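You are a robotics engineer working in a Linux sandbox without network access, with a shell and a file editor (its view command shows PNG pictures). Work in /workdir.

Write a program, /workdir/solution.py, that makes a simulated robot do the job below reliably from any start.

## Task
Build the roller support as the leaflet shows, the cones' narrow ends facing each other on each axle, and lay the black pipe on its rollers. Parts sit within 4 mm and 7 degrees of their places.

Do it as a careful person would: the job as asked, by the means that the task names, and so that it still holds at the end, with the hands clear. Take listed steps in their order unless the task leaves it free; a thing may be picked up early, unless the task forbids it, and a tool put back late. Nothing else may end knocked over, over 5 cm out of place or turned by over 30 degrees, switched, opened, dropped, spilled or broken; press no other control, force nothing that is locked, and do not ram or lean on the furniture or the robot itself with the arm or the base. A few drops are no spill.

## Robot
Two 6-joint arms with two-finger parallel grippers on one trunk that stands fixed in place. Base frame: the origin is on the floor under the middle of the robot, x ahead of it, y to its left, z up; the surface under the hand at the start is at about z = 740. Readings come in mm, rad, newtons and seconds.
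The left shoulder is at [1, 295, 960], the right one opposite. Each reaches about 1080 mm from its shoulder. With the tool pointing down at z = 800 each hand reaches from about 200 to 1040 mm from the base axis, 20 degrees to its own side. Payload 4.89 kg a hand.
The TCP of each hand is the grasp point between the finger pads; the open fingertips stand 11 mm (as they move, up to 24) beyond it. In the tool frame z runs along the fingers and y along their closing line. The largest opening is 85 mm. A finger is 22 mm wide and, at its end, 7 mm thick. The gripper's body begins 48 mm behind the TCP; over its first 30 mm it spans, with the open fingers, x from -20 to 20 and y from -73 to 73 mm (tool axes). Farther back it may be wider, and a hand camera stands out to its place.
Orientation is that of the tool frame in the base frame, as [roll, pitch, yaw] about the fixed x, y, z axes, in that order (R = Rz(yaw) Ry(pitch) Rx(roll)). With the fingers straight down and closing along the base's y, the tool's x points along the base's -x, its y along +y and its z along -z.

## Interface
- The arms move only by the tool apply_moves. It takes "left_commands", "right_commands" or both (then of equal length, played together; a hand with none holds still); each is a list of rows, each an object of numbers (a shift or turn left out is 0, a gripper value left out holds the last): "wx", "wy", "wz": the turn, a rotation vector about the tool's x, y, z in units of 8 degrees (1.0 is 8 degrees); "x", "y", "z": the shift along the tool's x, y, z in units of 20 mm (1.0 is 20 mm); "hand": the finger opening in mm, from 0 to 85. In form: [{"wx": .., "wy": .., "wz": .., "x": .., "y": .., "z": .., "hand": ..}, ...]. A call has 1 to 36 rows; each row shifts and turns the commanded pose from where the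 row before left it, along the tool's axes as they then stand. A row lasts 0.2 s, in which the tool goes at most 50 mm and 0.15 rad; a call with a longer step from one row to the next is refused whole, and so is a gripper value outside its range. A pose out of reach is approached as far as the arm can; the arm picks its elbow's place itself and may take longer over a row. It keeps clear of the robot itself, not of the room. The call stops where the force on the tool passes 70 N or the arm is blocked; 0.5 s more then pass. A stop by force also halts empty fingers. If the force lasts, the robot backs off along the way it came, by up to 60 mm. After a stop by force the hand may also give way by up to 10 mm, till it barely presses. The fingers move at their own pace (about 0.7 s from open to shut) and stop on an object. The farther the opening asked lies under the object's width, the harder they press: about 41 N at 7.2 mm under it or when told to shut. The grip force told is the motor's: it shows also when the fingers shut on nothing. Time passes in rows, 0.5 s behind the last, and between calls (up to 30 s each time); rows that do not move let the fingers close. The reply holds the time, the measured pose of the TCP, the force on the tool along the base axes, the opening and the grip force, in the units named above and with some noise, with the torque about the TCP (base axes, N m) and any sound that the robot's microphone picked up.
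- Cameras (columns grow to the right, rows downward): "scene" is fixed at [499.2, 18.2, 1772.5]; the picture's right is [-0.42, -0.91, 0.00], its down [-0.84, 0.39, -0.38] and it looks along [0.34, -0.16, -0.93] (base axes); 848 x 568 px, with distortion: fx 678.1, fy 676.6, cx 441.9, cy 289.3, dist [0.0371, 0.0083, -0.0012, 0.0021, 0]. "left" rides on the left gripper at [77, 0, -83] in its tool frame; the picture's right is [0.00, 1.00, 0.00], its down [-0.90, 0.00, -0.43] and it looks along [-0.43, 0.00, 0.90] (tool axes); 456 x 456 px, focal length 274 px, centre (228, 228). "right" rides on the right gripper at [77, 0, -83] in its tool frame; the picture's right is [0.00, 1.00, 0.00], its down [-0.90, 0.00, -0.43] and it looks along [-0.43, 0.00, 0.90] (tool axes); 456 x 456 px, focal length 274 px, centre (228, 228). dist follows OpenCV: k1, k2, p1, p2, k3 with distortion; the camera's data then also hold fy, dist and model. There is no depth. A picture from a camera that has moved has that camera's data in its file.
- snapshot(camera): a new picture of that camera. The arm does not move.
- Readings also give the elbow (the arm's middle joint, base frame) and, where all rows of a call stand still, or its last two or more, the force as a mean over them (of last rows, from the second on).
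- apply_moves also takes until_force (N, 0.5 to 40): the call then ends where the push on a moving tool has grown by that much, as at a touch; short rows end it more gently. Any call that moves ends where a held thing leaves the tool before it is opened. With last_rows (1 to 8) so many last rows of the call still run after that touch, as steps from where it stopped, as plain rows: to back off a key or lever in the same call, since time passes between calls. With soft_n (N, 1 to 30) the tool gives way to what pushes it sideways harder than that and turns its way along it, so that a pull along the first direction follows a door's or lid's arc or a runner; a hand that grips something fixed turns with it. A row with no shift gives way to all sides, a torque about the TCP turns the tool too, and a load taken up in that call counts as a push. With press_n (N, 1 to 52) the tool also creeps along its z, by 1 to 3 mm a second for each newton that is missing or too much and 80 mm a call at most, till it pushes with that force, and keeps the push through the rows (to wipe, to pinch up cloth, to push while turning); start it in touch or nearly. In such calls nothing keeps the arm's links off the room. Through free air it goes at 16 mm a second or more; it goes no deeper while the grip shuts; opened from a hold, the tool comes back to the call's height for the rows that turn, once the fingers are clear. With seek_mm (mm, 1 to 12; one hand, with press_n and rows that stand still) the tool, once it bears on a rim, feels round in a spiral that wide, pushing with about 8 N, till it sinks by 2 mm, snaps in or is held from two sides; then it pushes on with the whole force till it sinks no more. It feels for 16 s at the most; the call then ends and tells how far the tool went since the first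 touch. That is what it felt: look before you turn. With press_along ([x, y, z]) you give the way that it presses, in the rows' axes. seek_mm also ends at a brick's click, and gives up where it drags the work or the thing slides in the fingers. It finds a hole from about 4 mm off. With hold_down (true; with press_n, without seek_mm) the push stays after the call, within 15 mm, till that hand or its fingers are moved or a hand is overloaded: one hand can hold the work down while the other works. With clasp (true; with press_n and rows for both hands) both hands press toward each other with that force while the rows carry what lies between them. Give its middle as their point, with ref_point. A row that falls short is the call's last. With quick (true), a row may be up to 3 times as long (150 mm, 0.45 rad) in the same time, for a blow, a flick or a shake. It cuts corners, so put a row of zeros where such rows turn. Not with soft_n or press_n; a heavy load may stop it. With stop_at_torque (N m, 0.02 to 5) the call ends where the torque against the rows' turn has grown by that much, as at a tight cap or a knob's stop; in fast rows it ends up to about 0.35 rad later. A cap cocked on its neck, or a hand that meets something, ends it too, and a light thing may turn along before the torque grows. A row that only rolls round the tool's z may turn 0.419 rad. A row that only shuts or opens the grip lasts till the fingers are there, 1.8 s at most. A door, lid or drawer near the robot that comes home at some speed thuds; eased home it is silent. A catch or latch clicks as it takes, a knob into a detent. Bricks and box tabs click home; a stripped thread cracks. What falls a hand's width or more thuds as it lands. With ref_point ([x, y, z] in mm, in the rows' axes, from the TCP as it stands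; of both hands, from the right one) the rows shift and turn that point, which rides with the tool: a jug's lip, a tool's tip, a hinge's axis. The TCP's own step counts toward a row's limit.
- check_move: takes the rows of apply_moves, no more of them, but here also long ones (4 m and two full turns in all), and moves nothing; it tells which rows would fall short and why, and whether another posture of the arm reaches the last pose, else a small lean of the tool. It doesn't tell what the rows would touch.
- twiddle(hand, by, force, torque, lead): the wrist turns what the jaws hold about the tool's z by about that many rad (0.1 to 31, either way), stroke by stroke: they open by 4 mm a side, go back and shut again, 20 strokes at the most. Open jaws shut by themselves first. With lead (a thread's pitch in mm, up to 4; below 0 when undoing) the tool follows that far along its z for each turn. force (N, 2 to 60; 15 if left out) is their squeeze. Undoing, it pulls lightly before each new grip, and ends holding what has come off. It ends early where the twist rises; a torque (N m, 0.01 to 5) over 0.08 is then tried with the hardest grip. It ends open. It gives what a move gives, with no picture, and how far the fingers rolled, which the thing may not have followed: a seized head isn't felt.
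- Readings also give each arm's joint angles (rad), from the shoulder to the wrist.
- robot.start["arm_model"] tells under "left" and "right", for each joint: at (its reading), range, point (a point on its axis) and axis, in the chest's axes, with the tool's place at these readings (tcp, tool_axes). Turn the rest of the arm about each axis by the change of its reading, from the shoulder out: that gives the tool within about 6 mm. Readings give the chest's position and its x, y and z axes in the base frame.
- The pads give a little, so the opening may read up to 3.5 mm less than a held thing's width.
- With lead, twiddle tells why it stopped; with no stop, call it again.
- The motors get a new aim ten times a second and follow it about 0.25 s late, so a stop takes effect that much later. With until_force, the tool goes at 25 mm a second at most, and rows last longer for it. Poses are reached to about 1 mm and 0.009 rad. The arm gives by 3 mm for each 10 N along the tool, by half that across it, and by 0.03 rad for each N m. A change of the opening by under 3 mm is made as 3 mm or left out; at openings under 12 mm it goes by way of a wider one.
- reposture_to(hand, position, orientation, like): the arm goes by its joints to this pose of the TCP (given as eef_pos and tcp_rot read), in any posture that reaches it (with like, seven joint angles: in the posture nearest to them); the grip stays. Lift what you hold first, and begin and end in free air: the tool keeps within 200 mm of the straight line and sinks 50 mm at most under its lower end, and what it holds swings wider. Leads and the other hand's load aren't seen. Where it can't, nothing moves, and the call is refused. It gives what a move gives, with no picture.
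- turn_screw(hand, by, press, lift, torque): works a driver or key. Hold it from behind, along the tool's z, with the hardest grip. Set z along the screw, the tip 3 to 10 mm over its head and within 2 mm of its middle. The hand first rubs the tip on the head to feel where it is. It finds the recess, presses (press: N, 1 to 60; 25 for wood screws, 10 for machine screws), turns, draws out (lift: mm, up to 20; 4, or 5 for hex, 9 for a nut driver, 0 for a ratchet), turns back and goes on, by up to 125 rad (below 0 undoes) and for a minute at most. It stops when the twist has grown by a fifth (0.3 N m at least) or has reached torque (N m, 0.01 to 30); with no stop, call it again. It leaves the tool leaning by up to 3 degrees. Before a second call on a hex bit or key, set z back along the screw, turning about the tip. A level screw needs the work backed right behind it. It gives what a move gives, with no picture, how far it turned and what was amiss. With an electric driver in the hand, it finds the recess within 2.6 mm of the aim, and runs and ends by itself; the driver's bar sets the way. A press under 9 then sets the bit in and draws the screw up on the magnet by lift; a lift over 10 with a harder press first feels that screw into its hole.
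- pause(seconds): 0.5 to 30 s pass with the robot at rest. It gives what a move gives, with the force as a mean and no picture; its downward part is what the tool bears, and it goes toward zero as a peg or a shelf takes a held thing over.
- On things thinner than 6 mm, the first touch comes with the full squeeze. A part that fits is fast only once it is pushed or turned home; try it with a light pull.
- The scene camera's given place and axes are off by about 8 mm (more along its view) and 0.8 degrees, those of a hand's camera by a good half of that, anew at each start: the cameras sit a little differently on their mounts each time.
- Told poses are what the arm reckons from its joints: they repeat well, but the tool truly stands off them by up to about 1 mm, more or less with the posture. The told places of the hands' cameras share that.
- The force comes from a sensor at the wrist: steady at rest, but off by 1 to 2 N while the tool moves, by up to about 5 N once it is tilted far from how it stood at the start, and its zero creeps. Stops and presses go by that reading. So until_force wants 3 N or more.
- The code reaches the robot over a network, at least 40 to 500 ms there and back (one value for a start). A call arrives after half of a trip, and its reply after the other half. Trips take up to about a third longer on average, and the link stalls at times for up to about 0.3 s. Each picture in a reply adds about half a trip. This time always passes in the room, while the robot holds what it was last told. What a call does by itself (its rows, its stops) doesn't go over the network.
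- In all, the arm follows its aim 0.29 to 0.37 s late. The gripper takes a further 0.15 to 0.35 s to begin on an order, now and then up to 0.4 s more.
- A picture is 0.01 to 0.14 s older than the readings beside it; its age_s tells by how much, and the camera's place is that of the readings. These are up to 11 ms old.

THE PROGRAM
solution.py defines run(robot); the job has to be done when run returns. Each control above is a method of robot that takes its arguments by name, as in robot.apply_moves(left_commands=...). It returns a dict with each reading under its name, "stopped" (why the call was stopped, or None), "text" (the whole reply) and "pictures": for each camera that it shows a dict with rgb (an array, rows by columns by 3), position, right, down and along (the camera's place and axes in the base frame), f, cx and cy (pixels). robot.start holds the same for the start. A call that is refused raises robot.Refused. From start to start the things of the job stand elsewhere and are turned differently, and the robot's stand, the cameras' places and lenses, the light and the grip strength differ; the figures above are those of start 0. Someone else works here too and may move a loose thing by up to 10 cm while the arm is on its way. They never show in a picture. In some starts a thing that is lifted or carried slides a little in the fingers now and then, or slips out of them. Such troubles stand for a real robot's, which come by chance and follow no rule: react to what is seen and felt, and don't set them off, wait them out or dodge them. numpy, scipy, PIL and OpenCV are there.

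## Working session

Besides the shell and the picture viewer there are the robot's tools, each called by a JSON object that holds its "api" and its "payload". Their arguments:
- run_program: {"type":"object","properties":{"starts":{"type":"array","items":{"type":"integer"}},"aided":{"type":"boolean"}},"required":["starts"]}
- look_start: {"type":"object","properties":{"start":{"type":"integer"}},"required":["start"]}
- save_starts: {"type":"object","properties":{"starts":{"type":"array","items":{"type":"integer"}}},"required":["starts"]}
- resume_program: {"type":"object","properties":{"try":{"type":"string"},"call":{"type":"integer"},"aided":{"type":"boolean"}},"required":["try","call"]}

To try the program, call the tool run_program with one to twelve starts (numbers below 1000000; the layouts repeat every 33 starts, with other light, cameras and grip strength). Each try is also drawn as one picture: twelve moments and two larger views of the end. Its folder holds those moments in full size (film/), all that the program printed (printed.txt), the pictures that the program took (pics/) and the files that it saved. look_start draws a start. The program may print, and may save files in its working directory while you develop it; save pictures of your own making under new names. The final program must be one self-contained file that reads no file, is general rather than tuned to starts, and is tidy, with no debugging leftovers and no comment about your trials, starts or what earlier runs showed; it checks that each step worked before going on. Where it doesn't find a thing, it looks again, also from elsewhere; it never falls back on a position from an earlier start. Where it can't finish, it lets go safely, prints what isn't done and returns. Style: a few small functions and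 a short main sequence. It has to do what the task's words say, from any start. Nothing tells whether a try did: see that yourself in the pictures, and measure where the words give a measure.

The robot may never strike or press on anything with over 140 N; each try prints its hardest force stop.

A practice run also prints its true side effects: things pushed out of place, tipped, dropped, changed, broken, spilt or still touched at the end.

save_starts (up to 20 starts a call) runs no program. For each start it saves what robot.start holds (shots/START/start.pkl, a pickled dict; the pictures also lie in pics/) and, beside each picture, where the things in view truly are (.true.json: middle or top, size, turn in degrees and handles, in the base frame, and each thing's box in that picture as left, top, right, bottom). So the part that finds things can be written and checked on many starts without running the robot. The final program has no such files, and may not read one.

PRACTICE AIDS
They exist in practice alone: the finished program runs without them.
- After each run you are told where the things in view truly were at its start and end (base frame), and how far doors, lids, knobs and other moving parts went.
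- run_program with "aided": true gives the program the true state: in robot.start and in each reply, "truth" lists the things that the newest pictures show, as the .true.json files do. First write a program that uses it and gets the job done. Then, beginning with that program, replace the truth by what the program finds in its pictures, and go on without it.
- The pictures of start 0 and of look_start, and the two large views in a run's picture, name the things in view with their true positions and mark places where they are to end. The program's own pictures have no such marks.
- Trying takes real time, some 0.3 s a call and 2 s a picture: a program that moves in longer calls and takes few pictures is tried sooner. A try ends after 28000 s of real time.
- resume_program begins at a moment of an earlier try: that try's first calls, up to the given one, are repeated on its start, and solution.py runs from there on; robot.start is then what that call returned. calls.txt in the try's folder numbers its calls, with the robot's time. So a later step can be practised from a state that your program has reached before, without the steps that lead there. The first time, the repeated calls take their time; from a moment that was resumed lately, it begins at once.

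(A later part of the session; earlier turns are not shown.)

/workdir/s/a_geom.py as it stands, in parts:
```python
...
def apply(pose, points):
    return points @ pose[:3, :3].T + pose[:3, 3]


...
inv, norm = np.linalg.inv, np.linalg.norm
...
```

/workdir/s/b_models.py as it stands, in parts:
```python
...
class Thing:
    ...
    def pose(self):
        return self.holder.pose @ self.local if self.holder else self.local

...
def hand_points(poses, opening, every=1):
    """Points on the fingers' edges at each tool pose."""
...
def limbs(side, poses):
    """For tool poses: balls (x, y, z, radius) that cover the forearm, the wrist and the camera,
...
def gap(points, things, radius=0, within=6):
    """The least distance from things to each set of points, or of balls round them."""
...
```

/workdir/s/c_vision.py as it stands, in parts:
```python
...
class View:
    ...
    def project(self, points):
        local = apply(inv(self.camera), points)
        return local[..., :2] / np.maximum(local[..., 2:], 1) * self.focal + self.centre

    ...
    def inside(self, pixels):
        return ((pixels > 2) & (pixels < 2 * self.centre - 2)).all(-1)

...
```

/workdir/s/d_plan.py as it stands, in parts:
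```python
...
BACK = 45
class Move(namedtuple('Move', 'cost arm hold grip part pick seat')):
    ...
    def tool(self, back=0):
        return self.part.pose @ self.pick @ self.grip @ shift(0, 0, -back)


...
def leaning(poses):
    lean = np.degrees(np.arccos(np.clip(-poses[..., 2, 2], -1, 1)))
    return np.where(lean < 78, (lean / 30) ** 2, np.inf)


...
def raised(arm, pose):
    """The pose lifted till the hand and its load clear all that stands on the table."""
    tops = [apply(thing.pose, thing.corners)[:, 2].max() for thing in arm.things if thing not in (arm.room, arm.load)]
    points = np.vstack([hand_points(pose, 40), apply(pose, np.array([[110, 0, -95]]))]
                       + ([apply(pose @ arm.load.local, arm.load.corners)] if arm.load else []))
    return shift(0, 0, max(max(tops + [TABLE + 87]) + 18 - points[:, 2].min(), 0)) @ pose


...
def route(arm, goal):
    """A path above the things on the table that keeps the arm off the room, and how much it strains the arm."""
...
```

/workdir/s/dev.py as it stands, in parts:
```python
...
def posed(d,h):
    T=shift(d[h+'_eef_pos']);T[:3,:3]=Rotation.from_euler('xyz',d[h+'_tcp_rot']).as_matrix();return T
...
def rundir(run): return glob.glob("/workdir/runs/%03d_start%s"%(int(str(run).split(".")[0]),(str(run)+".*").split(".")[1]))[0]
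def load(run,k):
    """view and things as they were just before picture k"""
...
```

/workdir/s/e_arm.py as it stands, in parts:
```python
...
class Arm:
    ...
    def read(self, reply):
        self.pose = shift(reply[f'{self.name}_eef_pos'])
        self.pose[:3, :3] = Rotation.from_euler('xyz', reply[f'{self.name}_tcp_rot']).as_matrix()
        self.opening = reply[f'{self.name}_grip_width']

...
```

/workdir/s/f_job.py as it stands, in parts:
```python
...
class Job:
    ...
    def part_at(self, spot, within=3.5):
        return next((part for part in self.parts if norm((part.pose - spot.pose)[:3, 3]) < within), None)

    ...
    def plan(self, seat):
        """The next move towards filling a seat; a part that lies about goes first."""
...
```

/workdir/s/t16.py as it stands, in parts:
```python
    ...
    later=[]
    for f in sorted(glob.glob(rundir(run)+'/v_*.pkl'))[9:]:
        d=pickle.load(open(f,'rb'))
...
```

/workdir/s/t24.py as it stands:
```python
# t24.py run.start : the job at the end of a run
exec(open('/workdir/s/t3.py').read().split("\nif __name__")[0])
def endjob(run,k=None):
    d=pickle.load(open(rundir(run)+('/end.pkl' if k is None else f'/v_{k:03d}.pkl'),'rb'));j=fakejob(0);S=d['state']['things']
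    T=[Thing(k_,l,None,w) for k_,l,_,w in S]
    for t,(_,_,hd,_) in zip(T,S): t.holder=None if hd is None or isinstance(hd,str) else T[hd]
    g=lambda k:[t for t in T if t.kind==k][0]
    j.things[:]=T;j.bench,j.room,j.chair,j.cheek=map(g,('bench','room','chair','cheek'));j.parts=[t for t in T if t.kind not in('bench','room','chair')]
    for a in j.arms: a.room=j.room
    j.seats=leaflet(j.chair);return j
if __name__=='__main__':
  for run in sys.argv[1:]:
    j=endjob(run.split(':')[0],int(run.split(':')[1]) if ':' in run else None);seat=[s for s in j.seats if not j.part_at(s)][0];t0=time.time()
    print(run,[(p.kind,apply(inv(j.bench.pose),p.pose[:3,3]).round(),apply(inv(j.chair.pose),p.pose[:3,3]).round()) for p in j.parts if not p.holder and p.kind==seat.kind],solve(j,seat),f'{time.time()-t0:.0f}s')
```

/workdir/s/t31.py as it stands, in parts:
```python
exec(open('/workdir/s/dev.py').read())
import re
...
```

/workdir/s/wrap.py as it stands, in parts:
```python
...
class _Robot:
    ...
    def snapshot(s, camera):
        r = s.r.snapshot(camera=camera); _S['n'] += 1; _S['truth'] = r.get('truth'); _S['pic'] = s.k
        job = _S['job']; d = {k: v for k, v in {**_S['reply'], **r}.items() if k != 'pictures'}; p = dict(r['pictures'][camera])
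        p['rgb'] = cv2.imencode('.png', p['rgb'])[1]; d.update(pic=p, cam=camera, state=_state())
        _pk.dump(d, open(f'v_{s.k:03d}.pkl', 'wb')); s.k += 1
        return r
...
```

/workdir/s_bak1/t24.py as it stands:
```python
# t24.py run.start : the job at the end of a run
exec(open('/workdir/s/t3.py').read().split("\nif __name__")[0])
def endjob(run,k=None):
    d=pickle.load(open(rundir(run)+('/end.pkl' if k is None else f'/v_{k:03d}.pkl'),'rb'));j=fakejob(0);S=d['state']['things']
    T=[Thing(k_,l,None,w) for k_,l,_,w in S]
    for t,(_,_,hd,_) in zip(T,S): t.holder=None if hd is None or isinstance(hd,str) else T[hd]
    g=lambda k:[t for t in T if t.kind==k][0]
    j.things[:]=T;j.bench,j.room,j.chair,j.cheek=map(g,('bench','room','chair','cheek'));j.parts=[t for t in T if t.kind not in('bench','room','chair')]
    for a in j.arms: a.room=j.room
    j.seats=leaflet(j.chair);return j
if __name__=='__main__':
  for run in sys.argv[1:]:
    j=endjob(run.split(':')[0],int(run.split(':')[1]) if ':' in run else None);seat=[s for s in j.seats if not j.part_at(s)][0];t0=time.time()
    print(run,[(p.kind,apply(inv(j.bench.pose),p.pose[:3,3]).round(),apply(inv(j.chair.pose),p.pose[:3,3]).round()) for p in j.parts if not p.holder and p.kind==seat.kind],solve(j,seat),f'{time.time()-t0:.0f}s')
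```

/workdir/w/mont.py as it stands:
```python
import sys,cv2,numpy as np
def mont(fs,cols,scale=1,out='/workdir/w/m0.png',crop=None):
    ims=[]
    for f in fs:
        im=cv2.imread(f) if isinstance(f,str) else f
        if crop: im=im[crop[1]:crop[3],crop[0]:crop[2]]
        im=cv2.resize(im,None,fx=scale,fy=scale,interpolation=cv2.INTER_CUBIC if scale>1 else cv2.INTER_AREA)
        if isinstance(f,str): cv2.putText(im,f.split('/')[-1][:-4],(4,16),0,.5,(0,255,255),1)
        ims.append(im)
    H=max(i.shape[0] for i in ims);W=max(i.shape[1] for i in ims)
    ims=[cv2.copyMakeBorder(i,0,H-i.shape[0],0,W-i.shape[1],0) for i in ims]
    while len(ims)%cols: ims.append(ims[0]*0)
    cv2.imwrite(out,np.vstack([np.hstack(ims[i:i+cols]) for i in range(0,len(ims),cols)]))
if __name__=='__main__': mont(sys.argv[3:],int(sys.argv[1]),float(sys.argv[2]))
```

```bash
cd /workdir/s; cat > t32.py <<'EOF'
exec(open('/workdir/s/t24.py').read().split("\nif __name__")[0])
def jobat(run,k):
    j=endjob(run,k);d=pickle.load(open(rundir(run)+f'/v_{k:03d}.pkl','rb'))
    for a,n in zip(j.arms,('left','right')): a.aim=a.pose=posed(d,n);a.opening=d[n+'_grip_width']
    return j,d
def why(a,path):
    P=np.array(path);b,spare,roll=limbs(a.side,P)
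    print(' hand',gap(hand_points(P,a.opening,3),[a.room]).min().round(1),'limb',gap(b[...,:3],[a.room],b[...,3],60).round().astype(int),'spare',spare.min().round(),'roll',roll.min().round(),roll.max().round(),'lean',leaning(P).max().round(1))
if __name__=='__main__':
  for run,k in(('35.23',103),('35.2',81)):
    j,d=jobat(run,k);seat=[s for s in j.seats if not j.part_at(s,5)][0];m=j.plan(seat);a=m.arm
    print(run,a.name,a.aim[:3,3],a.aim[:3,2],limbs(a.side,a.aim)[2]);path,c=route(a,raised(a,m.tool(BACK)));print(c,path[-1][:3,3],path[-1][:3,2]);why(a,path)
  j,d=jobat('35.11',int(sys.argv[1]));print(d['left_elbow'],d['left_eef_pos'],j.bench.pose[:3,3])
EOF
grep -n "^ 7[2-7]" ../runs/035_start11/log.txt | cut -c1-170 | head -8; python3 t32.py 60; grep -n "^2[89][0-9]\b" ../runs/035_start11/calls.txt | cut -c1-150 | head -3
```

```text
99: 725.6 c240   see p55 pin 0.20[0.1 0.1 0 0 0 0] 0.84[-1.3 1.0 -0.1 -0.1 -0.5 -4.5] -> err[0.1 1.1 1.8] tilt174/176 
100: 725.6 c240 PLAN pin left cost 3.3 hold 0 from [750.2 250.1 774.5] to [773.7 -79.4 802.0] held [5.0 0 28.3] axis [0.1 0 1.0] 0.5s
101: 734.9 c243   see p56 pin 0.84[-0.7 -0.1 0 0 0 0.1] 0.84[0.3 -0.3 0.7 0 -0.4 0.4] -> err[0.5 1.5 1.2] tilt180/180 
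102: 752.7 c248   STOP left row 8 (left hand): the arm was blocked (forearm on somethin [733.1, 201.5, 901.2] F [0.1, 0.2, -0.9] w 15.2
103: 752.7 c248   SOUND ['the left forearm leant on something, up to 59 N']
104: 752.7 c248  TROUBLE travel False
105: 752.7 c248  TROUBLE line_up False
106: 769.7 c253   search p58 chair 0.86 [873.7 -146.0 740.0 0 0 -9.8] None err[0.9 1.6 0.5] tilt0/0 5.2s
35.23 R [ 400.1 -339.5  997.9] [-0.  0. -1.] -9.234319297899429
0.0 [ 715.32 -359.11  869.06] [-0. -0. -1.]
 hand 6.0 limb [60 60 60 60 60 60 60 60 60 58 57 55 54 52 51 49 49] spare 252.0 roll -9.0 84.0 lean 0.0
35.2 L [ 401.9  341.1 1000. ] [ 0.  0. -1.] 9.594955933332956
0.0 [ 677.76 -290.69  894.17] [ 0.87 -0.   -0.5 ]
 hand 6.0 limb [60 60 60 60 60 60 60 60 60 60 60 60 60 60 60 60 60 60 60] spare 76.0 roll -31.0 10.0 lean 4.0
[343.1, 273.1, 1241.1] [765.3, -99.7, 955.6] [ 896.83 -138.41  740.  ]
280:280 861.5 s apply_moves
281:281 863.5 s apply_moves
282:282 865.5 s apply_moves
```

```bash
cd /workdir; grep -E "^(38[4-7]) " runs/035_start23/calls.txt; grep -E "^(31[7-9]|320) " runs/035_start2/calls.txt;  grep -E "^(24[6-9]) " runs/035_start11/calls.txt; head -3 runs/035_start11/calls.txt; cat > solution.py <<'EOF'
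import pickle
def run(robot):
    s = robot.start
    print(s['text'][:1100])
    pickle.dump({k: v for k, v in s.items() if k != 'pictures'}, open('s.pkl', 'wb'))
    robot.snapshot(camera='scene')
EOF
```

```text
384 1092.7 s snapshot
385 1098.5 s apply_moves
386 1102.9 s apply_moves
387 1104.7 s apply_moves
317 920.1 s snapshot
318 923.8 s apply_moves
319 928.9 s apply_moves
320 930.0 s apply_moves
246 744.1 s apply_moves
247 749.3 s apply_moves
248 752.7 s apply_moves
249 761.1 s apply_moves
1 2.7 s apply_moves
2 5.5 s apply_moves
3 5.9 s snapshot
```

{"api": "resume_program", "payload": {"try": "035_start11", "call": 248}}

```text
start 11: the program ran to its end; ended at 754 s after 1 calls; force stops 0; side effects: rs pin1 is still touched; picture: runs/036_start11/film.png
truly, at the start (base frame, mm): roller chair middle [800.0, -135.0, 774.0], turned -100.0 degrees; spacer sleeve middle [888.0, 247.0, 794.0], turned -90.0 degrees; cone roller middle [881.0, 185.0, 794.0], turned -90.0 degrees; cone roller middle [881.0, 105.0, 794.0], turned -90.0 degrees; spacer sleeve middle [888.0, 43.0, 794.0], turned -90.0 degrees; linch pin middle [690.0, 250.0, 774.0], turned -90.0 degrees; spacer sleeve middle [888.0, -323.0, 794.0], turned -90.0 degrees; cone roller middle [881.0, -385.0, 794.0], turned -90.0 degrees; cone roller middle [881.0, -465.0, 794.0], turned -90.0 degrees; spacer sleeve middle [888.0, -527.0, 794.0], turned -90.0 degrees; linch pin middle [750.0, 250.0, 774.0], turned -90.0 degrees; front cheek middle [701.0, 118.0, 769.0], turned -126.0 degrees; heating pipe middle [716.0, -410.0, 770.0], turned -180.0 degrees
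truly, at the end (base frame, mm): roller chair middle [800.0, -135.0, 774.0], turned -100.0 degrees; spacer sleeve middle [795.0, -84.0, 794.0], turned -100.0 degrees; cone roller middle [819.0, -88.0, 794.0], turned 80.0 degrees; cone roller middle [802.0, -186.0, 794.0], turned 80.0 degrees; spacer sleeve middle [872.0, -97.0, 794.0], turned -100.0 degrees; linch pin middle [757.0, -178.0, 802.0], turned 5.0 degrees; spacer sleeve middle [855.0, -196.0, 794.0], turned -100.0 degrees; cone roller middle [832.0, -191.0, 794.0], turned -100.0 degrees; cone roller middle [849.0, -93.0, 794.0], turned -100.0 degrees; spacer sleeve middle [779.0, -182.0, 794.0], turned -100.0 degrees; linch pin middle [731.0, 202.0, 871.0], turned -90.0 degrees; front cheek middle [761.0, -129.0, 779.0], turned -100.0 degrees; heating pipe middle [716.0, -410.0, 770.0], turned -180.0 degrees
time_s: 752.7
left_eef_pos: [732.7, 201.6, 901.0]
left_tcp_rot: [3.135, 0.131, 2.881]
left_force: [0.1, 0.2, -0.9]
left_ft_torque: [-0.03, 0.04, -0.01]
left_grip_width: 15.2
left_grasp_force: 36.9
left_joint angles: [0.12, 0.552, 0.0, 1.536, 2.218, 1.56, -0.14]
left_elbow: [279.8, 386.1, 1321.9]
right_eef_pos: [399.6, -339.5, 999.6]
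right_tcp_rot: [-3.14, -0.002, 3.14]
right_force: [-1.5, -1.6, 0.0]
right_ft_torque: [0.21, -0.2, 0.0]
right_grip_width: 85.2
right_grasp_force: 0.2
right_joint angles: [-0.161, -0.365, 0.0, 2.234, 1.866, 1.573, -0.159]
right_elbow: [-89.0, -389.1, 1357.1]
left joints allow a turn about the tool's z of: [2.793, -3.142]
the left forearm leant on something, up to 59 N
chest position: [-0.1, -0.1, 959.8]
chest axes: [[1.0, -0.0001, 0.0], [0.0001, 1.0, 0.0], [0.0, 0.0, 1.0]]
hardest press of base, trunk or arm so far: 54 N
stops so far: 1
stopped in row 8 (left hand): the arm was blocked (forearm on something outside); the commanded pose is now the measured one
```

{"api": "resume_program", "payload": {"try": "035_start23", "call": 386}}

```text
start 23: the program ran to its end; ended at 1103 s after 1 calls; force stops 0; side effects: none; picture: runs/037_start23/film.png
truly, at the start (base frame, mm): roller chair middle [727.0, -141.0, 774.0], turned 90.0 degrees; spacer sleeve middle [888.0, 297.0, 794.0], turned -90.0 degrees; cone roller middle [882.0, 235.0, 794.0], turned -90.0 degrees; cone roller middle [882.0, 155.0, 794.0], turned -90.0 degrees; spacer sleeve middle [888.0, 93.0, 794.0], turned -90.0 degrees; linch pin middle [690.0, 300.0, 774.0], turned -90.0 degrees; spacer sleeve middle [887.0, -273.0, 794.0], turned -90.0 degrees; cone roller middle [881.0, -335.0, 794.0], turned -90.0 degrees; cone roller middle [881.0, -415.0, 794.0], turned -90.0 degrees; spacer sleeve middle [887.0, -477.0, 794.0], turned -90.0 degrees; linch pin middle [750.0, 300.0, 774.0], turned -90.0 degrees; front cheek middle [774.0, 148.0, 769.0], turned -95.0 degrees; heating pipe middle [715.0, -360.0, 770.0], turned -180.0 degrees
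truly, at the end (base frame, mm): roller chair middle [727.0, -141.0, 774.0], turned 90.0 degrees; spacer sleeve middle [740.0, -191.0, 794.0], turned 90.0 degrees; cone roller middle [716.0, -191.0, 794.0], turned -90.0 degrees; cone roller middle [716.0, -91.0, 794.0], turned -90.0 degrees; spacer sleeve middle [662.0, -191.0, 794.0], turned 90.0 degrees; linch pin middle [762.0, -92.0, 802.0], turned -75.0 degrees; spacer sleeve middle [662.0, -91.0, 794.0], turned 90.0 degrees; cone roller middle [686.0, -91.0, 794.0], turned 90.0 degrees; linch pin middle [762.0, -191.0, 802.0], turned -90.0 degrees; front cheek middle [766.0, -142.0, 779.0], turned 90.0 degrees; heating pipe middle [715.0, -360.0, 770.0], turned -180.0 degrees; leaflet middle [1040.0, -127.0, 873.0], turned -90.0 degrees
time_s: 1102.9
left_eef_pos: [400.1, 339.9, 999.0]
left_tcp_rot: [-3.14, -0.002, 3.14]
left_force: [0.0, -1.1, -0.7]
left_mean force: [-0.32, -1.26, -0.45]
left_ft_torque: [0.16, 0.0, 0.01]
left_grip_width: 85.3
left_grasp_force: 0.0
left_joint angles: [-0.162, -0.365, 0.0, 2.236, 1.869, 1.571, -0.164]
left_elbow: [-88.0, 388.0, 1356.9]
right_eef_pos: [714.9, -358.8, 866.0]
right_tcp_rot: [-3.138, 0.002, 1.569]
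right_force: [0.3, -0.2, 0.3]
right_mean force: [0.82, -0.15, 0.45]
right_ft_torque: [0.02, 0.04, 0.0]
right_grip_width: 85.3
right_grasp_force: 0.0
right_joint angles: [-0.112, 0.538, 0.0, 1.618, 2.154, 1.573, 1.463]
right_elbow: [277.1, -437.1, 1324.9]
right joints allow a turn about the tool's z of: [1.571, -4.363]
chest position: [0.1, 0.0, 960.0]
chest axes: [[1.0, 0.0, 0.0], [0.0, 1.0, 0.0], [0.0, 0.0, 1.0]]
```

{"api": "resume_program", "payload": {"try": "035_start2", "call": 319}}

```text
start 2: the program ran to its end; ended at 929 s after 1 calls; force stops 0; side effects: none; picture: runs/038_start2/film.png
truly, at the start (base frame, mm): roller chair middle [791.0, -138.0, 774.0], turned 171.0 degrees; spacer sleeve middle [938.0, 197.0, 794.0], turned -90.0 degrees; cone roller middle [932.0, 135.0, 794.0], turned -90.0 degrees; cone roller middle [932.0, 55.0, 794.0], turned -90.0 degrees; spacer sleeve middle [937.0, -7.0, 794.0], turned -90.0 degrees; linch pin middle [740.0, 200.0, 774.0], turned -90.0 degrees; spacer sleeve middle [937.0, -373.0, 794.0], turned -90.0 degrees; cone roller middle [931.0, -435.0, 794.0], turned -90.0 degrees; cone roller middle [931.0, -515.0, 794.0], turned -90.0 degrees; spacer sleeve middle [937.0, -577.0, 794.0], turned -90.0 degrees; linch pin middle [800.0, 200.0, 774.0], turned -90.0 degrees; front cheek middle [780.0, 61.0, 769.0], turned -45.0 degrees; heating pipe middle [765.0, -460.0, 770.0], turned -180.0 degrees
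truly, at the end (base frame, mm): roller chair middle [791.0, -138.0, 774.0], turned 171.0 degrees; spacer sleeve middle [843.0, -133.0, 794.0], turned 171.0 degrees; cone roller middle [839.0, -157.0, 794.0], turned -9.0 degrees; cone roller middle [740.0, -142.0, 794.0], turned -9.0 degrees; spacer sleeve middle [831.0, -210.0, 794.0], turned 171.0 degrees; linch pin middle [746.0, -96.0, 802.0], turned -69.0 degrees; spacer sleeve middle [732.0, -195.0, 794.0], turned 171.0 degrees; cone roller middle [735.0, -171.0, 794.0], turned 171.0 degrees; cone roller middle [834.0, -186.0, 794.0], turned 171.0 degrees; spacer sleeve middle [744.0, -118.0, 794.0], turned 171.0 degrees; linch pin middle [745.0, -291.0, 748.0], turned -90.0 degrees; front cheek middle [796.0, -100.0, 779.0], turned 171.0 degrees; heating pipe middle [765.0, -460.0, 770.0], turned -180.0 degrees; leaflet middle [1092.0, -190.0, 873.0], turned -90.0 degrees
time_s: 928.9
left_eef_pos: [652.1, -231.2, 903.6]
left_tcp_rot: [2.993, 0.958, 2.962]
left_force: [-2.5, -1.9, 2.8]
left_ft_torque: [0.15, 0.07, 0.24]
left_grip_width: 85.1
left_grasp_force: 0.1
left_joint angles: [0.852, 0.984, 0.0, 1.19, 2.936, 2.239, 0.473]
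left_elbow: [288.0, 148.8, 1195.0]
left hand out of reach, approached as far as the arm can: row 17 (row 17: the arm would meet the other arm; short by 24.0 mm and 0.052 rad)
right_eef_pos: [400.5, -340.7, 999.9]
right_tcp_rot: [3.142, 0.002, -3.136]
right_force: [0.3, 0.5, 0.1]
right_ft_torque: [-0.04, 0.07, 0.01]
right_grip_width: 85.1
right_grasp_force: 0.1
right_joint angles: [-0.164, -0.365, 0.0, 2.234, 1.869, 1.571, -0.169]
right_elbow: [-89.1, -387.8, 1357.0]
left joints allow a turn about the tool's z of: [3.491, -2.443]
chest position: [-0.0, -0.0, 960.1]
chest axes: [[1.0, 0.0, 0.0], [0.0, 1.0, 0.0], [0.0, 0.0, 1.0]]
```

```bash
cd /workdir/s; cat > t33.py <<'EOF'
exec(open('/workdir/s/t32.py').read().split("\nif __name__")[0])
j,d=jobat('35.11',56);s=pickle.load(open('/workdir/runs/036_start11/s.pkl','rb'));P=posed(s,'left');b=limbs(1,P)[0]
print(np.c_[apply(inv(j.bench.pose),b[:,:3]),b[:,3],gap(b[:,None,:3],[j.room],b[:,None,3],90)][5:19].round())
import json
f=sorted(glob.glob('/workdir/runs/036_start11/pics/*scene.png'))[-1];im=cv2.imread(f);c=json.load(open(f[:-3]+'json'))
R=np.array([c['right'],c['down'],c['along']]);pr=lambda p:(lambda l:(l[:,:2]/l[:,2:]*c['f']+[c['cx'],c['cy']],l[:,2]))((p-c['position'])@R.T)
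px,z=pr(b[:,:3])
for p,zz,r in zip(px,z,b[:,3]): cv2.circle(im,tuple(map(int,p)),int(r*c['f']/zz),(0,255,0))
q=pr(apply(j.bench.pose,np.array([[-200,495,h] for h in(0,200,400,600)])))[0].astype(np.int32);cv2.polylines(im,[q],False,(0,0,255))
cv2.imwrite('/workdir/w/m0.png',im)
EOF
python3 t33.py
```

```text
[[-445.  530.  485.   50.   90.]
 [-411.  526.  466.   50.   90.]
 [-377.  522.  446.   50.   90.]
 [-343.  518.  427.   50.   90.]
 [-309.  514.  407.   50.   59.]
 [-275.  510.  388.   50.   25.]
 [-278.  486.  388.   44.   34.]
 [-290.  445.  387.   44.   55.]
 [-301.  403.  386.   44.   90.]
 [-313.  362.  385.   44.   90.]
 [-293.  360.  388.   44.   90.]
 [-245.  354.  404.   44.   90.]
 [-197.  349.  421.   44.   90.]
 [-195.  348.  401.   42.   90.]]
```

View /workdir/w/m0.png

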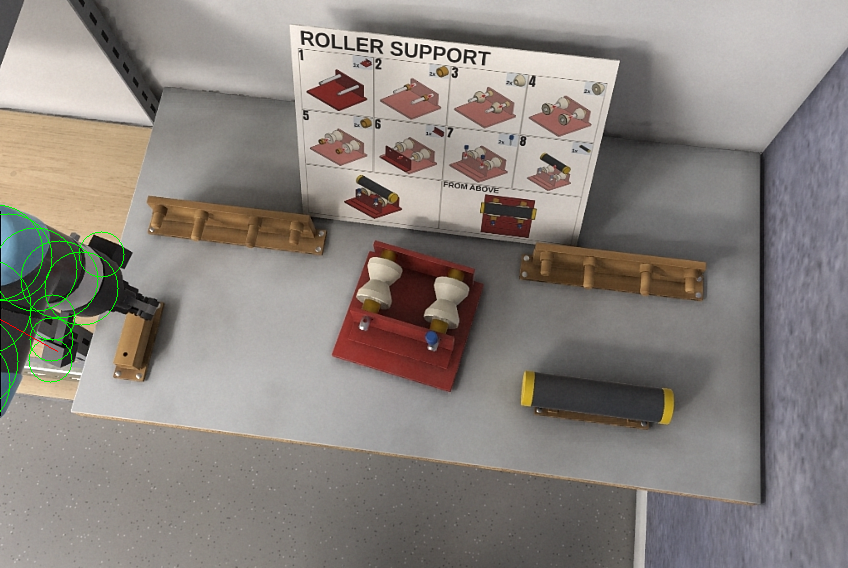

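```bash
cd /workdir/s; cat > t34.py <<'EOF'
exec(open('/workdir/s/dev.py').read())
ims=[]
for run in sys.argv[2:]:
  C=[]
  for k in range(1,len(glob.glob(rundir(run)+'/v_*.pkl'))):
    v,T=load(run,k);b=[t for t in T if t.kind=='bench'][0];P=apply(b.pose,np.array([[-200,495,h] for h in range(-300,500,20)]))
    ok=v.inside(v.project(P))&(apply(inv(v.camera),P)[:,2]>50);C.append((ok.sum()+3*ok[15:].sum(),k))
  for _,k in sorted(C)[::-1][:int(sys.argv[1])]:
    v,T=load(run,k);b=[t for t in T if t.kind=='bench'][0];im=np.clip(v.rgb[...,::-1],0,255).astype(np.uint8).copy()
    for x,col in((-200,(0,0,255)),(-240,(0,255,0))):
        P=apply(b.pose,np.array([[x,495,h] for h in range(-700,900,20)]));P=P[apply(inv(v.camera),P)[:,2]>30]
        cv2.polylines(im,[v.project(P).astype(np.int32)],False,col)
    cv2.putText(im,f'{run}:{k}',(4,16),0,.5,(0,255,255),1);ims.append(im)
mont(ims,4)
EOF
python3 t34.py 4 35.11 35.23
```

```text
(no output)
```

View /workdir/w/m0.png

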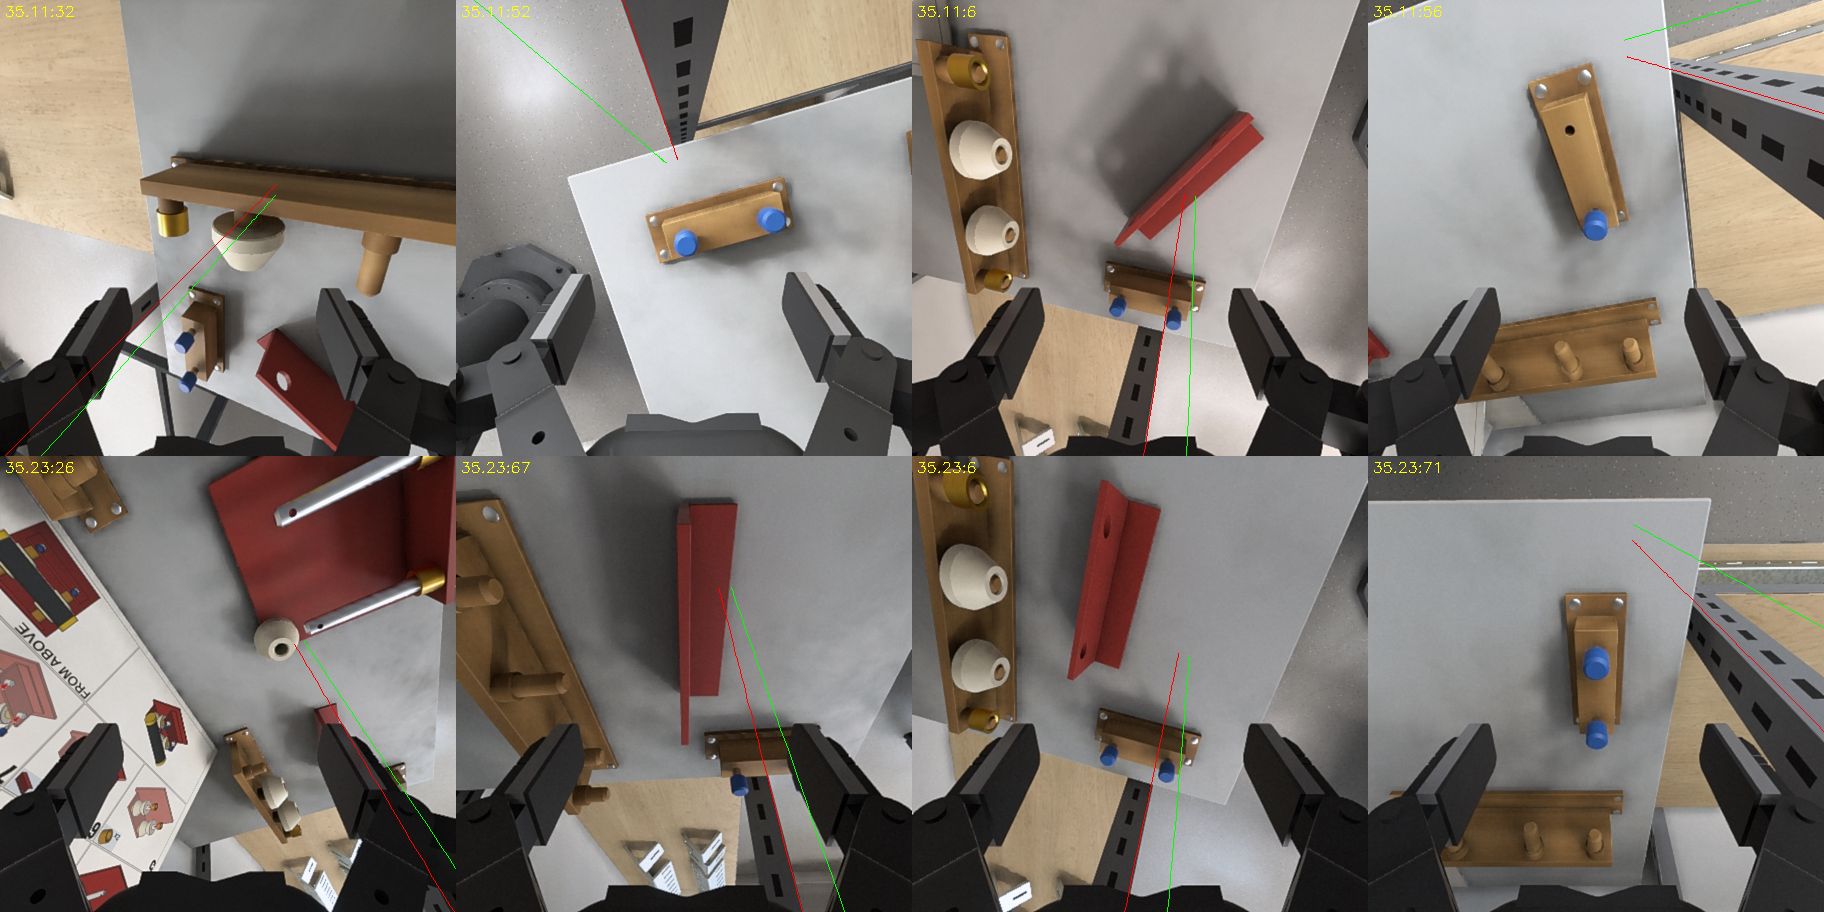

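```bash
cd /workdir/s; ls; wc -l *.py; cat mk.sh; cat a_geom.py b_models.py
```

```text
a_geom.py
b_models.py
c_vision.py
chk.py
d_plan.py
dev.py
dimfit.py
e_arm.py
ed.py
f_job.py
hv.py
mk.sh
old
pv.py
t1.py
t10.py
t11.py
t12.py
t13.py
t14.py
t15.py
t16.py
t17.py
t18.py
t19.py
t2.py
t20.py
t21.py
t22.py
t23.py
t24.py
t25.py
t26.py
t27.py
t28.py
t29.py
t3.py
t30.py
t31.py
t32.py
t33.py
t34.py
t4.py
t5.py
t6.py
t7.py
t8.py
t9.py
wrap.py
   103 a_geom.py
   186 b_models.py
   315 c_vision.py
    42 chk.py
   286 d_plan.py
    48 dev.py
    42 dimfit.py
   114 e_arm.py
     8 ed.py
   278 f_job.py
     7 hv.py
     7 pv.py
    15 t1.py
    12 t10.py
    11 t11.py
    13 t12.py
    15 t13.py
     8 t14.py
     6 t15.py
    30 t16.py
    32 t17.py
     4 t18.py
    14 t19.py
    51 t2.py
    26 t20.py
    12 t21.py
     6 t22.py
    10 t23.py
    14 t24.py
    16 t25.py
    19 t26.py
     8 t27.py
     9 t28.py
    21 t29.py
    24 t3.py
    13 t30.py
    15 t31.py
    13 t32.py
    10 t33.py
    14 t34.py
     2 t4.py
     6 t5.py
    21 t6.py
    28 t7.py
    11 t8.py
    18 t9.py
    95 wrap.py
  2058 total
#!/bin/sh
# mk.sh [final | drops-dict]
cd /workdir/s; cat a_*.py b_*.py c_*.py d_*.py e_*.py f_*.py > ../solution.py
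[ "$1" = final ] || sed "s/^_DROPS = {}  #DROPS/_DROPS = ${1:-{\}}/" wrap.py >> ../solution.py; python3 -c "import ast;ast.parse(open('../solution.py').read())"; wc -l ../solution.py; grep "^_DROPS" ../solution.py
"""Build the roller support and lay the pipe on its rollers.

Every thing is modelled as a few convex solids. The same models are fitted to the hand
cameras' pictures and used to choose grips and paths. Lengths are in mm, angles in degrees,
and a pose is a 4 x 4 matrix in the base frame.

After a survey of the table the seats are filled in the leaflet's order: choose a hand and a
grip, look, take the part, look, feel it onto its seat, and look again. A part that has been
moved or has slipped out of the fingers is searched for and fetched from where it lies.
"""
from collections import namedtuple
from contextlib import suppress
from functools import cache, partial
from itertools import islice, product

import cv2
import numpy as np
from scipy.linalg import block_diag
from scipy.ndimage import gaussian_filter1d
from scipy.sparse.csgraph import dijkstra
from scipy.spatial import ConvexHull
from scipy.spatial.transform import Rotation

X, Y, Z = np.eye(3)
TABLE = 740


class Trouble(Exception):
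    """A step did not work."""


class Missing(Trouble):
    """A thing is not where it was."""

    def __init__(self, thing):
        super().__init__(f'the {thing.kind} is not where it was')
        self.thing = thing


# ---------------------------------------------------------------- poses

def shift(*place):
    pose = np.eye(4)
    pose[:3, 3] = np.hstack(place)
    return pose


def turn(axis, degrees=1):
    pose = np.eye(4)
    pose[:3, :3] = Rotation.from_rotvec(np.multiply(axis, degrees), degrees=True).as_matrix()
    return pose


def apply(pose, points):
    return points @ pose[:3, :3].T + pose[:3, 3]


def unit(vectors):
    return vectors / np.maximum(np.linalg.norm(vectors, axis=-1, keepdims=True), 1e-9)


def offset(pose, other):
    """The shift and the rotation vector that lead from pose to other, in pose's axes."""
    step = inv(pose) @ other
    return step[:3, 3], Rotation.from_matrix(step[:3, :3]).as_rotvec(degrees=True)


inv, norm = np.linalg.inv, np.linalg.norm
DOWN = turn(Y, 180)


# ---------------------------------------------------------------- shapes

class Solid:
    """A convex body of one paint."""
    BEVELS = unit(np.array([d for d in product((-1, 0, 1), repeat=3) if any(d)]))

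    def __init__(self, paint, corners):
        self.paint, self.corners = paint, np.array(corners, float)
        faces = ConvexHull(self.corners).equations[:, :3]
        self.normals = np.unique(np.vstack([faces, self.BEVELS]).round(5), axis=0)
        self.limits = (self.corners @ self.normals.T).max(0)
        self.low, self.high = self.corners.min(0), self.corners.max(0)

    def hit(self, origin, rays):
        """How far each ray runs before it enters the body."""
        slope = rays @ self.normals.T
        reach = (self.limits - self.normals @ origin) / np.where(slope == 0, 1e-9, slope)
        enter = np.where(slope < 0, reach, -np.inf).max(1)
        leave = np.where(slope < 0, np.inf, reach).min(1)
        return np.where((0 < enter) & (enter < leave), enter, np.inf)


def box(paint, xs, ys, zs):
    return Solid(paint, list(product(xs, ys, zs)))


def lathe(paint, profile, y=0, z=0):
    """A turned body along x; its profile is pairs of x and radius."""
    angles = np.arange(32) * np.pi / 16
    return Solid(paint, [(x, y + r * np.cos(a), z + r * np.sin(a)) for x, r in profile for a in angles])


AXLE_Y, AXLE_Z, AXLE_END, PIN_HOLE = (-50, 50), 55, -121.5, -109
PEG_Y, PEG_Z = {'sleeve': (-387, -183, 183, 387), 'cone': (-325, -245, 245, 325)}, 55
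HALF_LENGTH, SAG = {'sleeve': 9, 'cone': 15}, .6
REVERSIBLE = ('sleeve', 'pipe')
RESTING_TILTS = {'sleeve': [0 * Y, 90 * Y], 'cone': [90 * Y, -90 * Y, -29 * Y], 'pin': [0 * Y, -90 * Y],
                 'cheek': [0 * Y, 90 * X, 90 * Y, -90 * Y]}


def bench_shape():
    """The racks, the pin block and the pipe's cradle, from the table top midway between the racks."""
    solids = []
    for side in (-1, 1):
        solids += [box('wood', (12.5, 24.5), (side * 165, side * 405), (6, 66)),
                   box('wood', (-11.3, 28.3), (side * 150.2, side * 419.8), (0, 6))]
    solids += [box('wood', (-236.3, -116.7), (368.2, 411.8), (0, 6)),
               box('wood', (-221.3, -131.7), (376, 404), (6, 34)),
               box('wood', (-211, -151), (-349.8, -190.2), (0, 6))]
    for kind, places in PEG_Y.items():
        end = -2 * HALF_LENGTH[kind] - 2
        for y in places:
            solids += [lathe('wood', [(0, 6.5), (end + 2, 6.5), (end, 4.5)], y, PEG_Z),
                       lathe('wood', [(0, 9.5), (12.5, 9.5)], y, PEG_Z)]
    return solids


# The room is the table, the shelves, two walls and the leaflet's stand, in the bench's axes.
SHAPES = {
    'bench': bench_shape(),
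    'room': [box('table', (-290, 240), (-505, 457), (-40, 0)),
             box('paper', (-200, 400), (495, 900), (-700, 1200)),
             box('paper', (-1200, 400), (-700, -508), (-700, 1200)),
             box('paper', (246, 400), (-700, 900), (-700, 1200)),
             Solid('paper', [(x, y, z) for x, z in ((52, 0), (204, 255), (240, 0)) for y in (-217, 217)])],
    'chair': [box('red', (-158.8, 11), (-90, 90), (0, 10)), box('red', (0, 8), (-75, 75), (10, 69))]
             + [lathe('steel', [(0, 6.5), (AXLE_END + 3, 6.5), (AXLE_END, 3.5)], y, AXLE_Z) for y in AXLE_Y],
    'sleeve': [lathe('brass', [(-9, 12), (9, 12)])],
    'cone': [lathe('cream', [(-15, 14), (5, 25), (15, 25)])],
    'cheek': [box('red', (-75, 75), (-3, 3), (-45, 14)), box('red', (-75, 75), (3, 30.7), (-45, -40.5))],
    'pin': [lathe('blue', [(-24.5, 6), (-21.5, 8), (-8.5, 8)]), lathe('mirror', [(-8.5, 4), (.5, 4)]),
            lathe('mirror', [(.5, 2.2), (20, 2.2), (24.5, 1)])],
    'pipe': [lathe('yellow', [(end * 88, 24.4), (end * 100.2, 24.4)]) for end in (-1, 1)]
            + [lathe('black', [(-88, 23.8), (88, 23.8)])],
}


class Thing:
    """A part, or a place for one. It rides on its holder; a shift by way (holder's axes) frees it from there."""

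    def __init__(self, kind, local, holder=None, way=(0, 0, 0), solids=None):
        self.kind, self.local, self.holder, self.way = kind, local, holder, np.array(way, float)
        self.solids = solids or SHAPES[kind]
        self.corners = np.vstack([solid.corners for solid in self.solids])
        self.bounds = np.array(list(product(*zip(self.corners.min(0), self.corners.max(0)))))

    @property
    def pose(self):
        return self.holder.pose @ self.local if self.holder else self.local

    @property
    def way_out(self):
        return self.holder.pose[:3, :3] @ self.way if self.holder else self.way

    def settle(self, pose, holder=None, way=(0, 0, 0)):
        self.local, self.holder, self.way = inv(holder.pose) @ pose if holder else pose, holder, np.array(way, float)


def over(thing, points):
    """Which points lie over the first solid of a thing that stands level."""
    local, base = apply(inv(thing.pose), points), thing.solids[0]
    return ((local > base.low) & (local < base.high))[..., :2].all(-1)


def resting_poses(kind, step):
    """The ways that a thing can lie on the table, with the middle of its first solid over the origin."""
    thing = Thing(kind, None)
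    for tilt in RESTING_TILTS.get(kind, [0 * Y]):
        upright = abs(tilt[1]) == 90 and kind != 'cheek'
        yaws = range(-8, 9, 2) if kind == 'bench' else range(0, 180 if kind == 'sleeve' else 360, step)
        for yaw in [0] if upright else yaws:
            pose = turn(Z, yaw) @ turn(tilt) @ shift(-thing.solids[0].corners.mean(0))
            yield shift(0, 0, TABLE - apply(pose, thing.corners)[:, 2].min()) @ pose


def on_peg(bench, kind, peg_kind, y, flip=0):
    place = shift(-HALF_LENGTH[kind], y, PEG_Z - SAG) @ turn(Z, flip)
    return Thing(kind, place, bench, (-2 * HALF_LENGTH[peg_kind] - 7, 0, 0))


def stock(bench):
    """The parts in their holders."""
    return ([on_peg(bench, kind, kind, y) for kind, places in PEG_Y.items() for y in places]
            + [Thing('pin', shift(x, 390, 34.5) @ turn(Y, 90), bench, (0, 0, 30)) for x in (-206.5, -146.5)]
            + [Thing('pipe', shift(-181, -270, 29.5) @ turn(Z, 90), bench, (0, 0, 12))])


def leaflet(chair):
    """The parts' places on the chair, in the leaflet's order."""
    seats = []
    for kind, x, flip in (('sleeve', -9, 0), ('cone', -33, 0), ('cone', -63, 180), ('sleeve', -87, 0)):
        way = (AXLE_END - 5 - HALF_LENGTH[kind] - x, 0, 0)
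        seats += [Thing(kind, shift(x, y, AXLE_Z) @ turn(Z, flip), chair, way) for y in AXLE_Y]
    seats.append(Thing('cheek', shift(-99, 0, AXLE_Z + .7) @ turn(Z, 90), chair, (AXLE_END - 8 + 99, 0, 0)))
    seats += [Thing('pin', shift(PIN_HOLE, y, AXLE_Z + 7) @ turn(Y, 90), chair, (0, 0, 29)) for y in AXLE_Y]
    seats.append(Thing('pipe', shift(-48, 0, AXLE_Z + 40.7) @ turn(Z, 90), chair, (0, 0, 12)))
    return seats


# ---------------------------------------------------------------- the hand's and the arm's shape

def fingertip(opening):
    """How far the fingertips stand beyond the TCP."""
    return 24 - 13 * (opening / 85) ** 3


def finger_sections(opening):
    """Rows of z, half width in x, inner y and outer y, from the body to the tip."""
    tip, half = fingertip(opening), opening / 2
    return np.array([(-80, 20, 0, 73), (-58, 20, 0, 62 + half / 4), (-57, 20, 12 + half / 4, 61 + half / 4),
                     (tip - 43, 15, half + 1, half + 29), (tip - 37, 13, half, half + 13),
                     (tip - 6, 11, half, half + 12.5), (tip, 11, half, half + 7)])


def hand_shape(opening):
    rows = finger_sections(opening)
    return [Solid('hand', [(s * (x + 1), side * y, z) for z, x, *ys in rows[i:i + 2] for y in ys for s in (-1, 1)])
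            for i in (0, 2, 3, 4, 5) for side in (-1, 1)]


def hand_points(poses, opening, every=1):
    """Points on the fingers' edges at each tool pose."""
    rows = finger_sections(opening)
    heights = np.r_[-80:rows[3, 0]:9, np.linspace(rows[3, 0], rows[5, 0], 10), rows[6, 0]]
    sections = np.transpose([np.interp(heights, rows[:, 0], column) for column in rows.T])
    points = [(s * x, side * y, z, 1) for z, x, inner, outer in sections for side in (-1, 1)
              for s, y in ((-1, inner), (-1, outer), (0, outer), (1, outer), (1, inner))]
    return np.array(points[::-every]) @ poses[..., :3, :].swapaxes(-1, -2)


def limbs(side, poses):
    """For tool poses: balls (x, y, z, radius) that cover the forearm, the wrist and the camera,
    the reach to spare, and the angle of the last joint."""
    place, x, z = poses[..., :3, 3], poses[..., :3, 0], poses[..., :3, 2]
    base, flange = np.array([60, 420 * side, 960]), place - 242 * z
    east, north = (flange - base)[..., 0], (flange - base)[..., 1]
    heading = np.arctan2(north, east) + side * np.arcsin(134 / np.maximum(np.hypot(east, north), 135))
    out = np.cos(heading)[..., None] * X + np.sin(heading)[..., None] * Y
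    across = np.cross(Z, out)
    pivot = unit(np.cross(z, across))
    knuckle = flange - 100 * pivot
    wrist = knuckle + 127 * side * across
    far, high = ((wrist - base) * out).sum(-1), (wrist - base)[..., 2]
    span = np.hypot(far, high)
    rise = np.arctan2(high, far) + np.arccos(np.clip((425 ** 2 - 392 ** 2 + span ** 2) / (850 * span), -1, 1))
    elbow = base + 425 * (np.cos(rise)[..., None] * out + np.sin(rise)[..., None] * Z) - 7 * side * across
    links = [(elbow + 24 * side * across, wrist + 24 * side * across, 50, 11), (wrist, knuckle - 20 * pivot, 44, 4),
             (knuckle, flange - 20 * z, 44, 3), (flange, place - 105 * z, 42, 4),
             (place + 85 * x - 95 * z, place + 40 * x - 130 * z, 25, 3), (place - 44 * x - 100 * z,) * 2 + (26, 1)]
    balls = [np.concatenate([a + (b - a) * t, np.full_like(a[..., :1], radius)], -1)
             for a, b, radius, count in links for t in np.linspace(0, 1, count)]
    roll = np.degrees(np.arctan2((np.cross(x, pivot) * z).sum(-1), -(pivot * x).sum(-1)))
    return np.stack(balls, -2), np.minimum(817 - span, 400 * (.92 - abs((z * across).sum(-1)))), roll


def gap(points, things, radius=0, within=6):
    """The least distance from things to each set of points, or of balls round them."""
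    columns = np.ascontiguousarray(points.reshape(-1, 3).T)
    radius = np.broadcast_to(radius, points.shape[:-1]).ravel()
    least, margin = np.full(len(radius), float(within)), radius.max(initial=0) + within

    def near(columns, boxes):
        """For each box with points close to it: its number and theirs."""
        first, last = columns.min(1, initial=np.inf), columns.max(1, initial=-np.inf)
        for number, (low, high) in enumerate(np.reshape(boxes, (-1, 2, 3)) + [[-margin], [margin]]):
            if all(first < high) and all(last > low):
                yield number, np.flatnonzero(((columns > low[:, None]) & (columns < high[:, None])).all(0))

    bounds = [apply(thing.pose, thing.bounds) for thing in things]
    for number, rough in near(columns, [(corners.min(0), corners.max(0)) for corners in bounds]):
        pose, solids = things[number].pose, things[number].solids
        local = pose[:3, :3].T @ (columns[:, rough] - pose[:3, 3:])
        for number, close in near(local, [(solid.low, solid.high) for solid in solids]):
            distance = (solids[number].normals @ local[:, close] - solids[number].limits[:, None]).max(0)
            least[rough[close]] = np.minimum(least[rough[close]], distance - radius[rough[close]])
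    return least.reshape(points.shape[:-1]).min(-1, initial=within)
```

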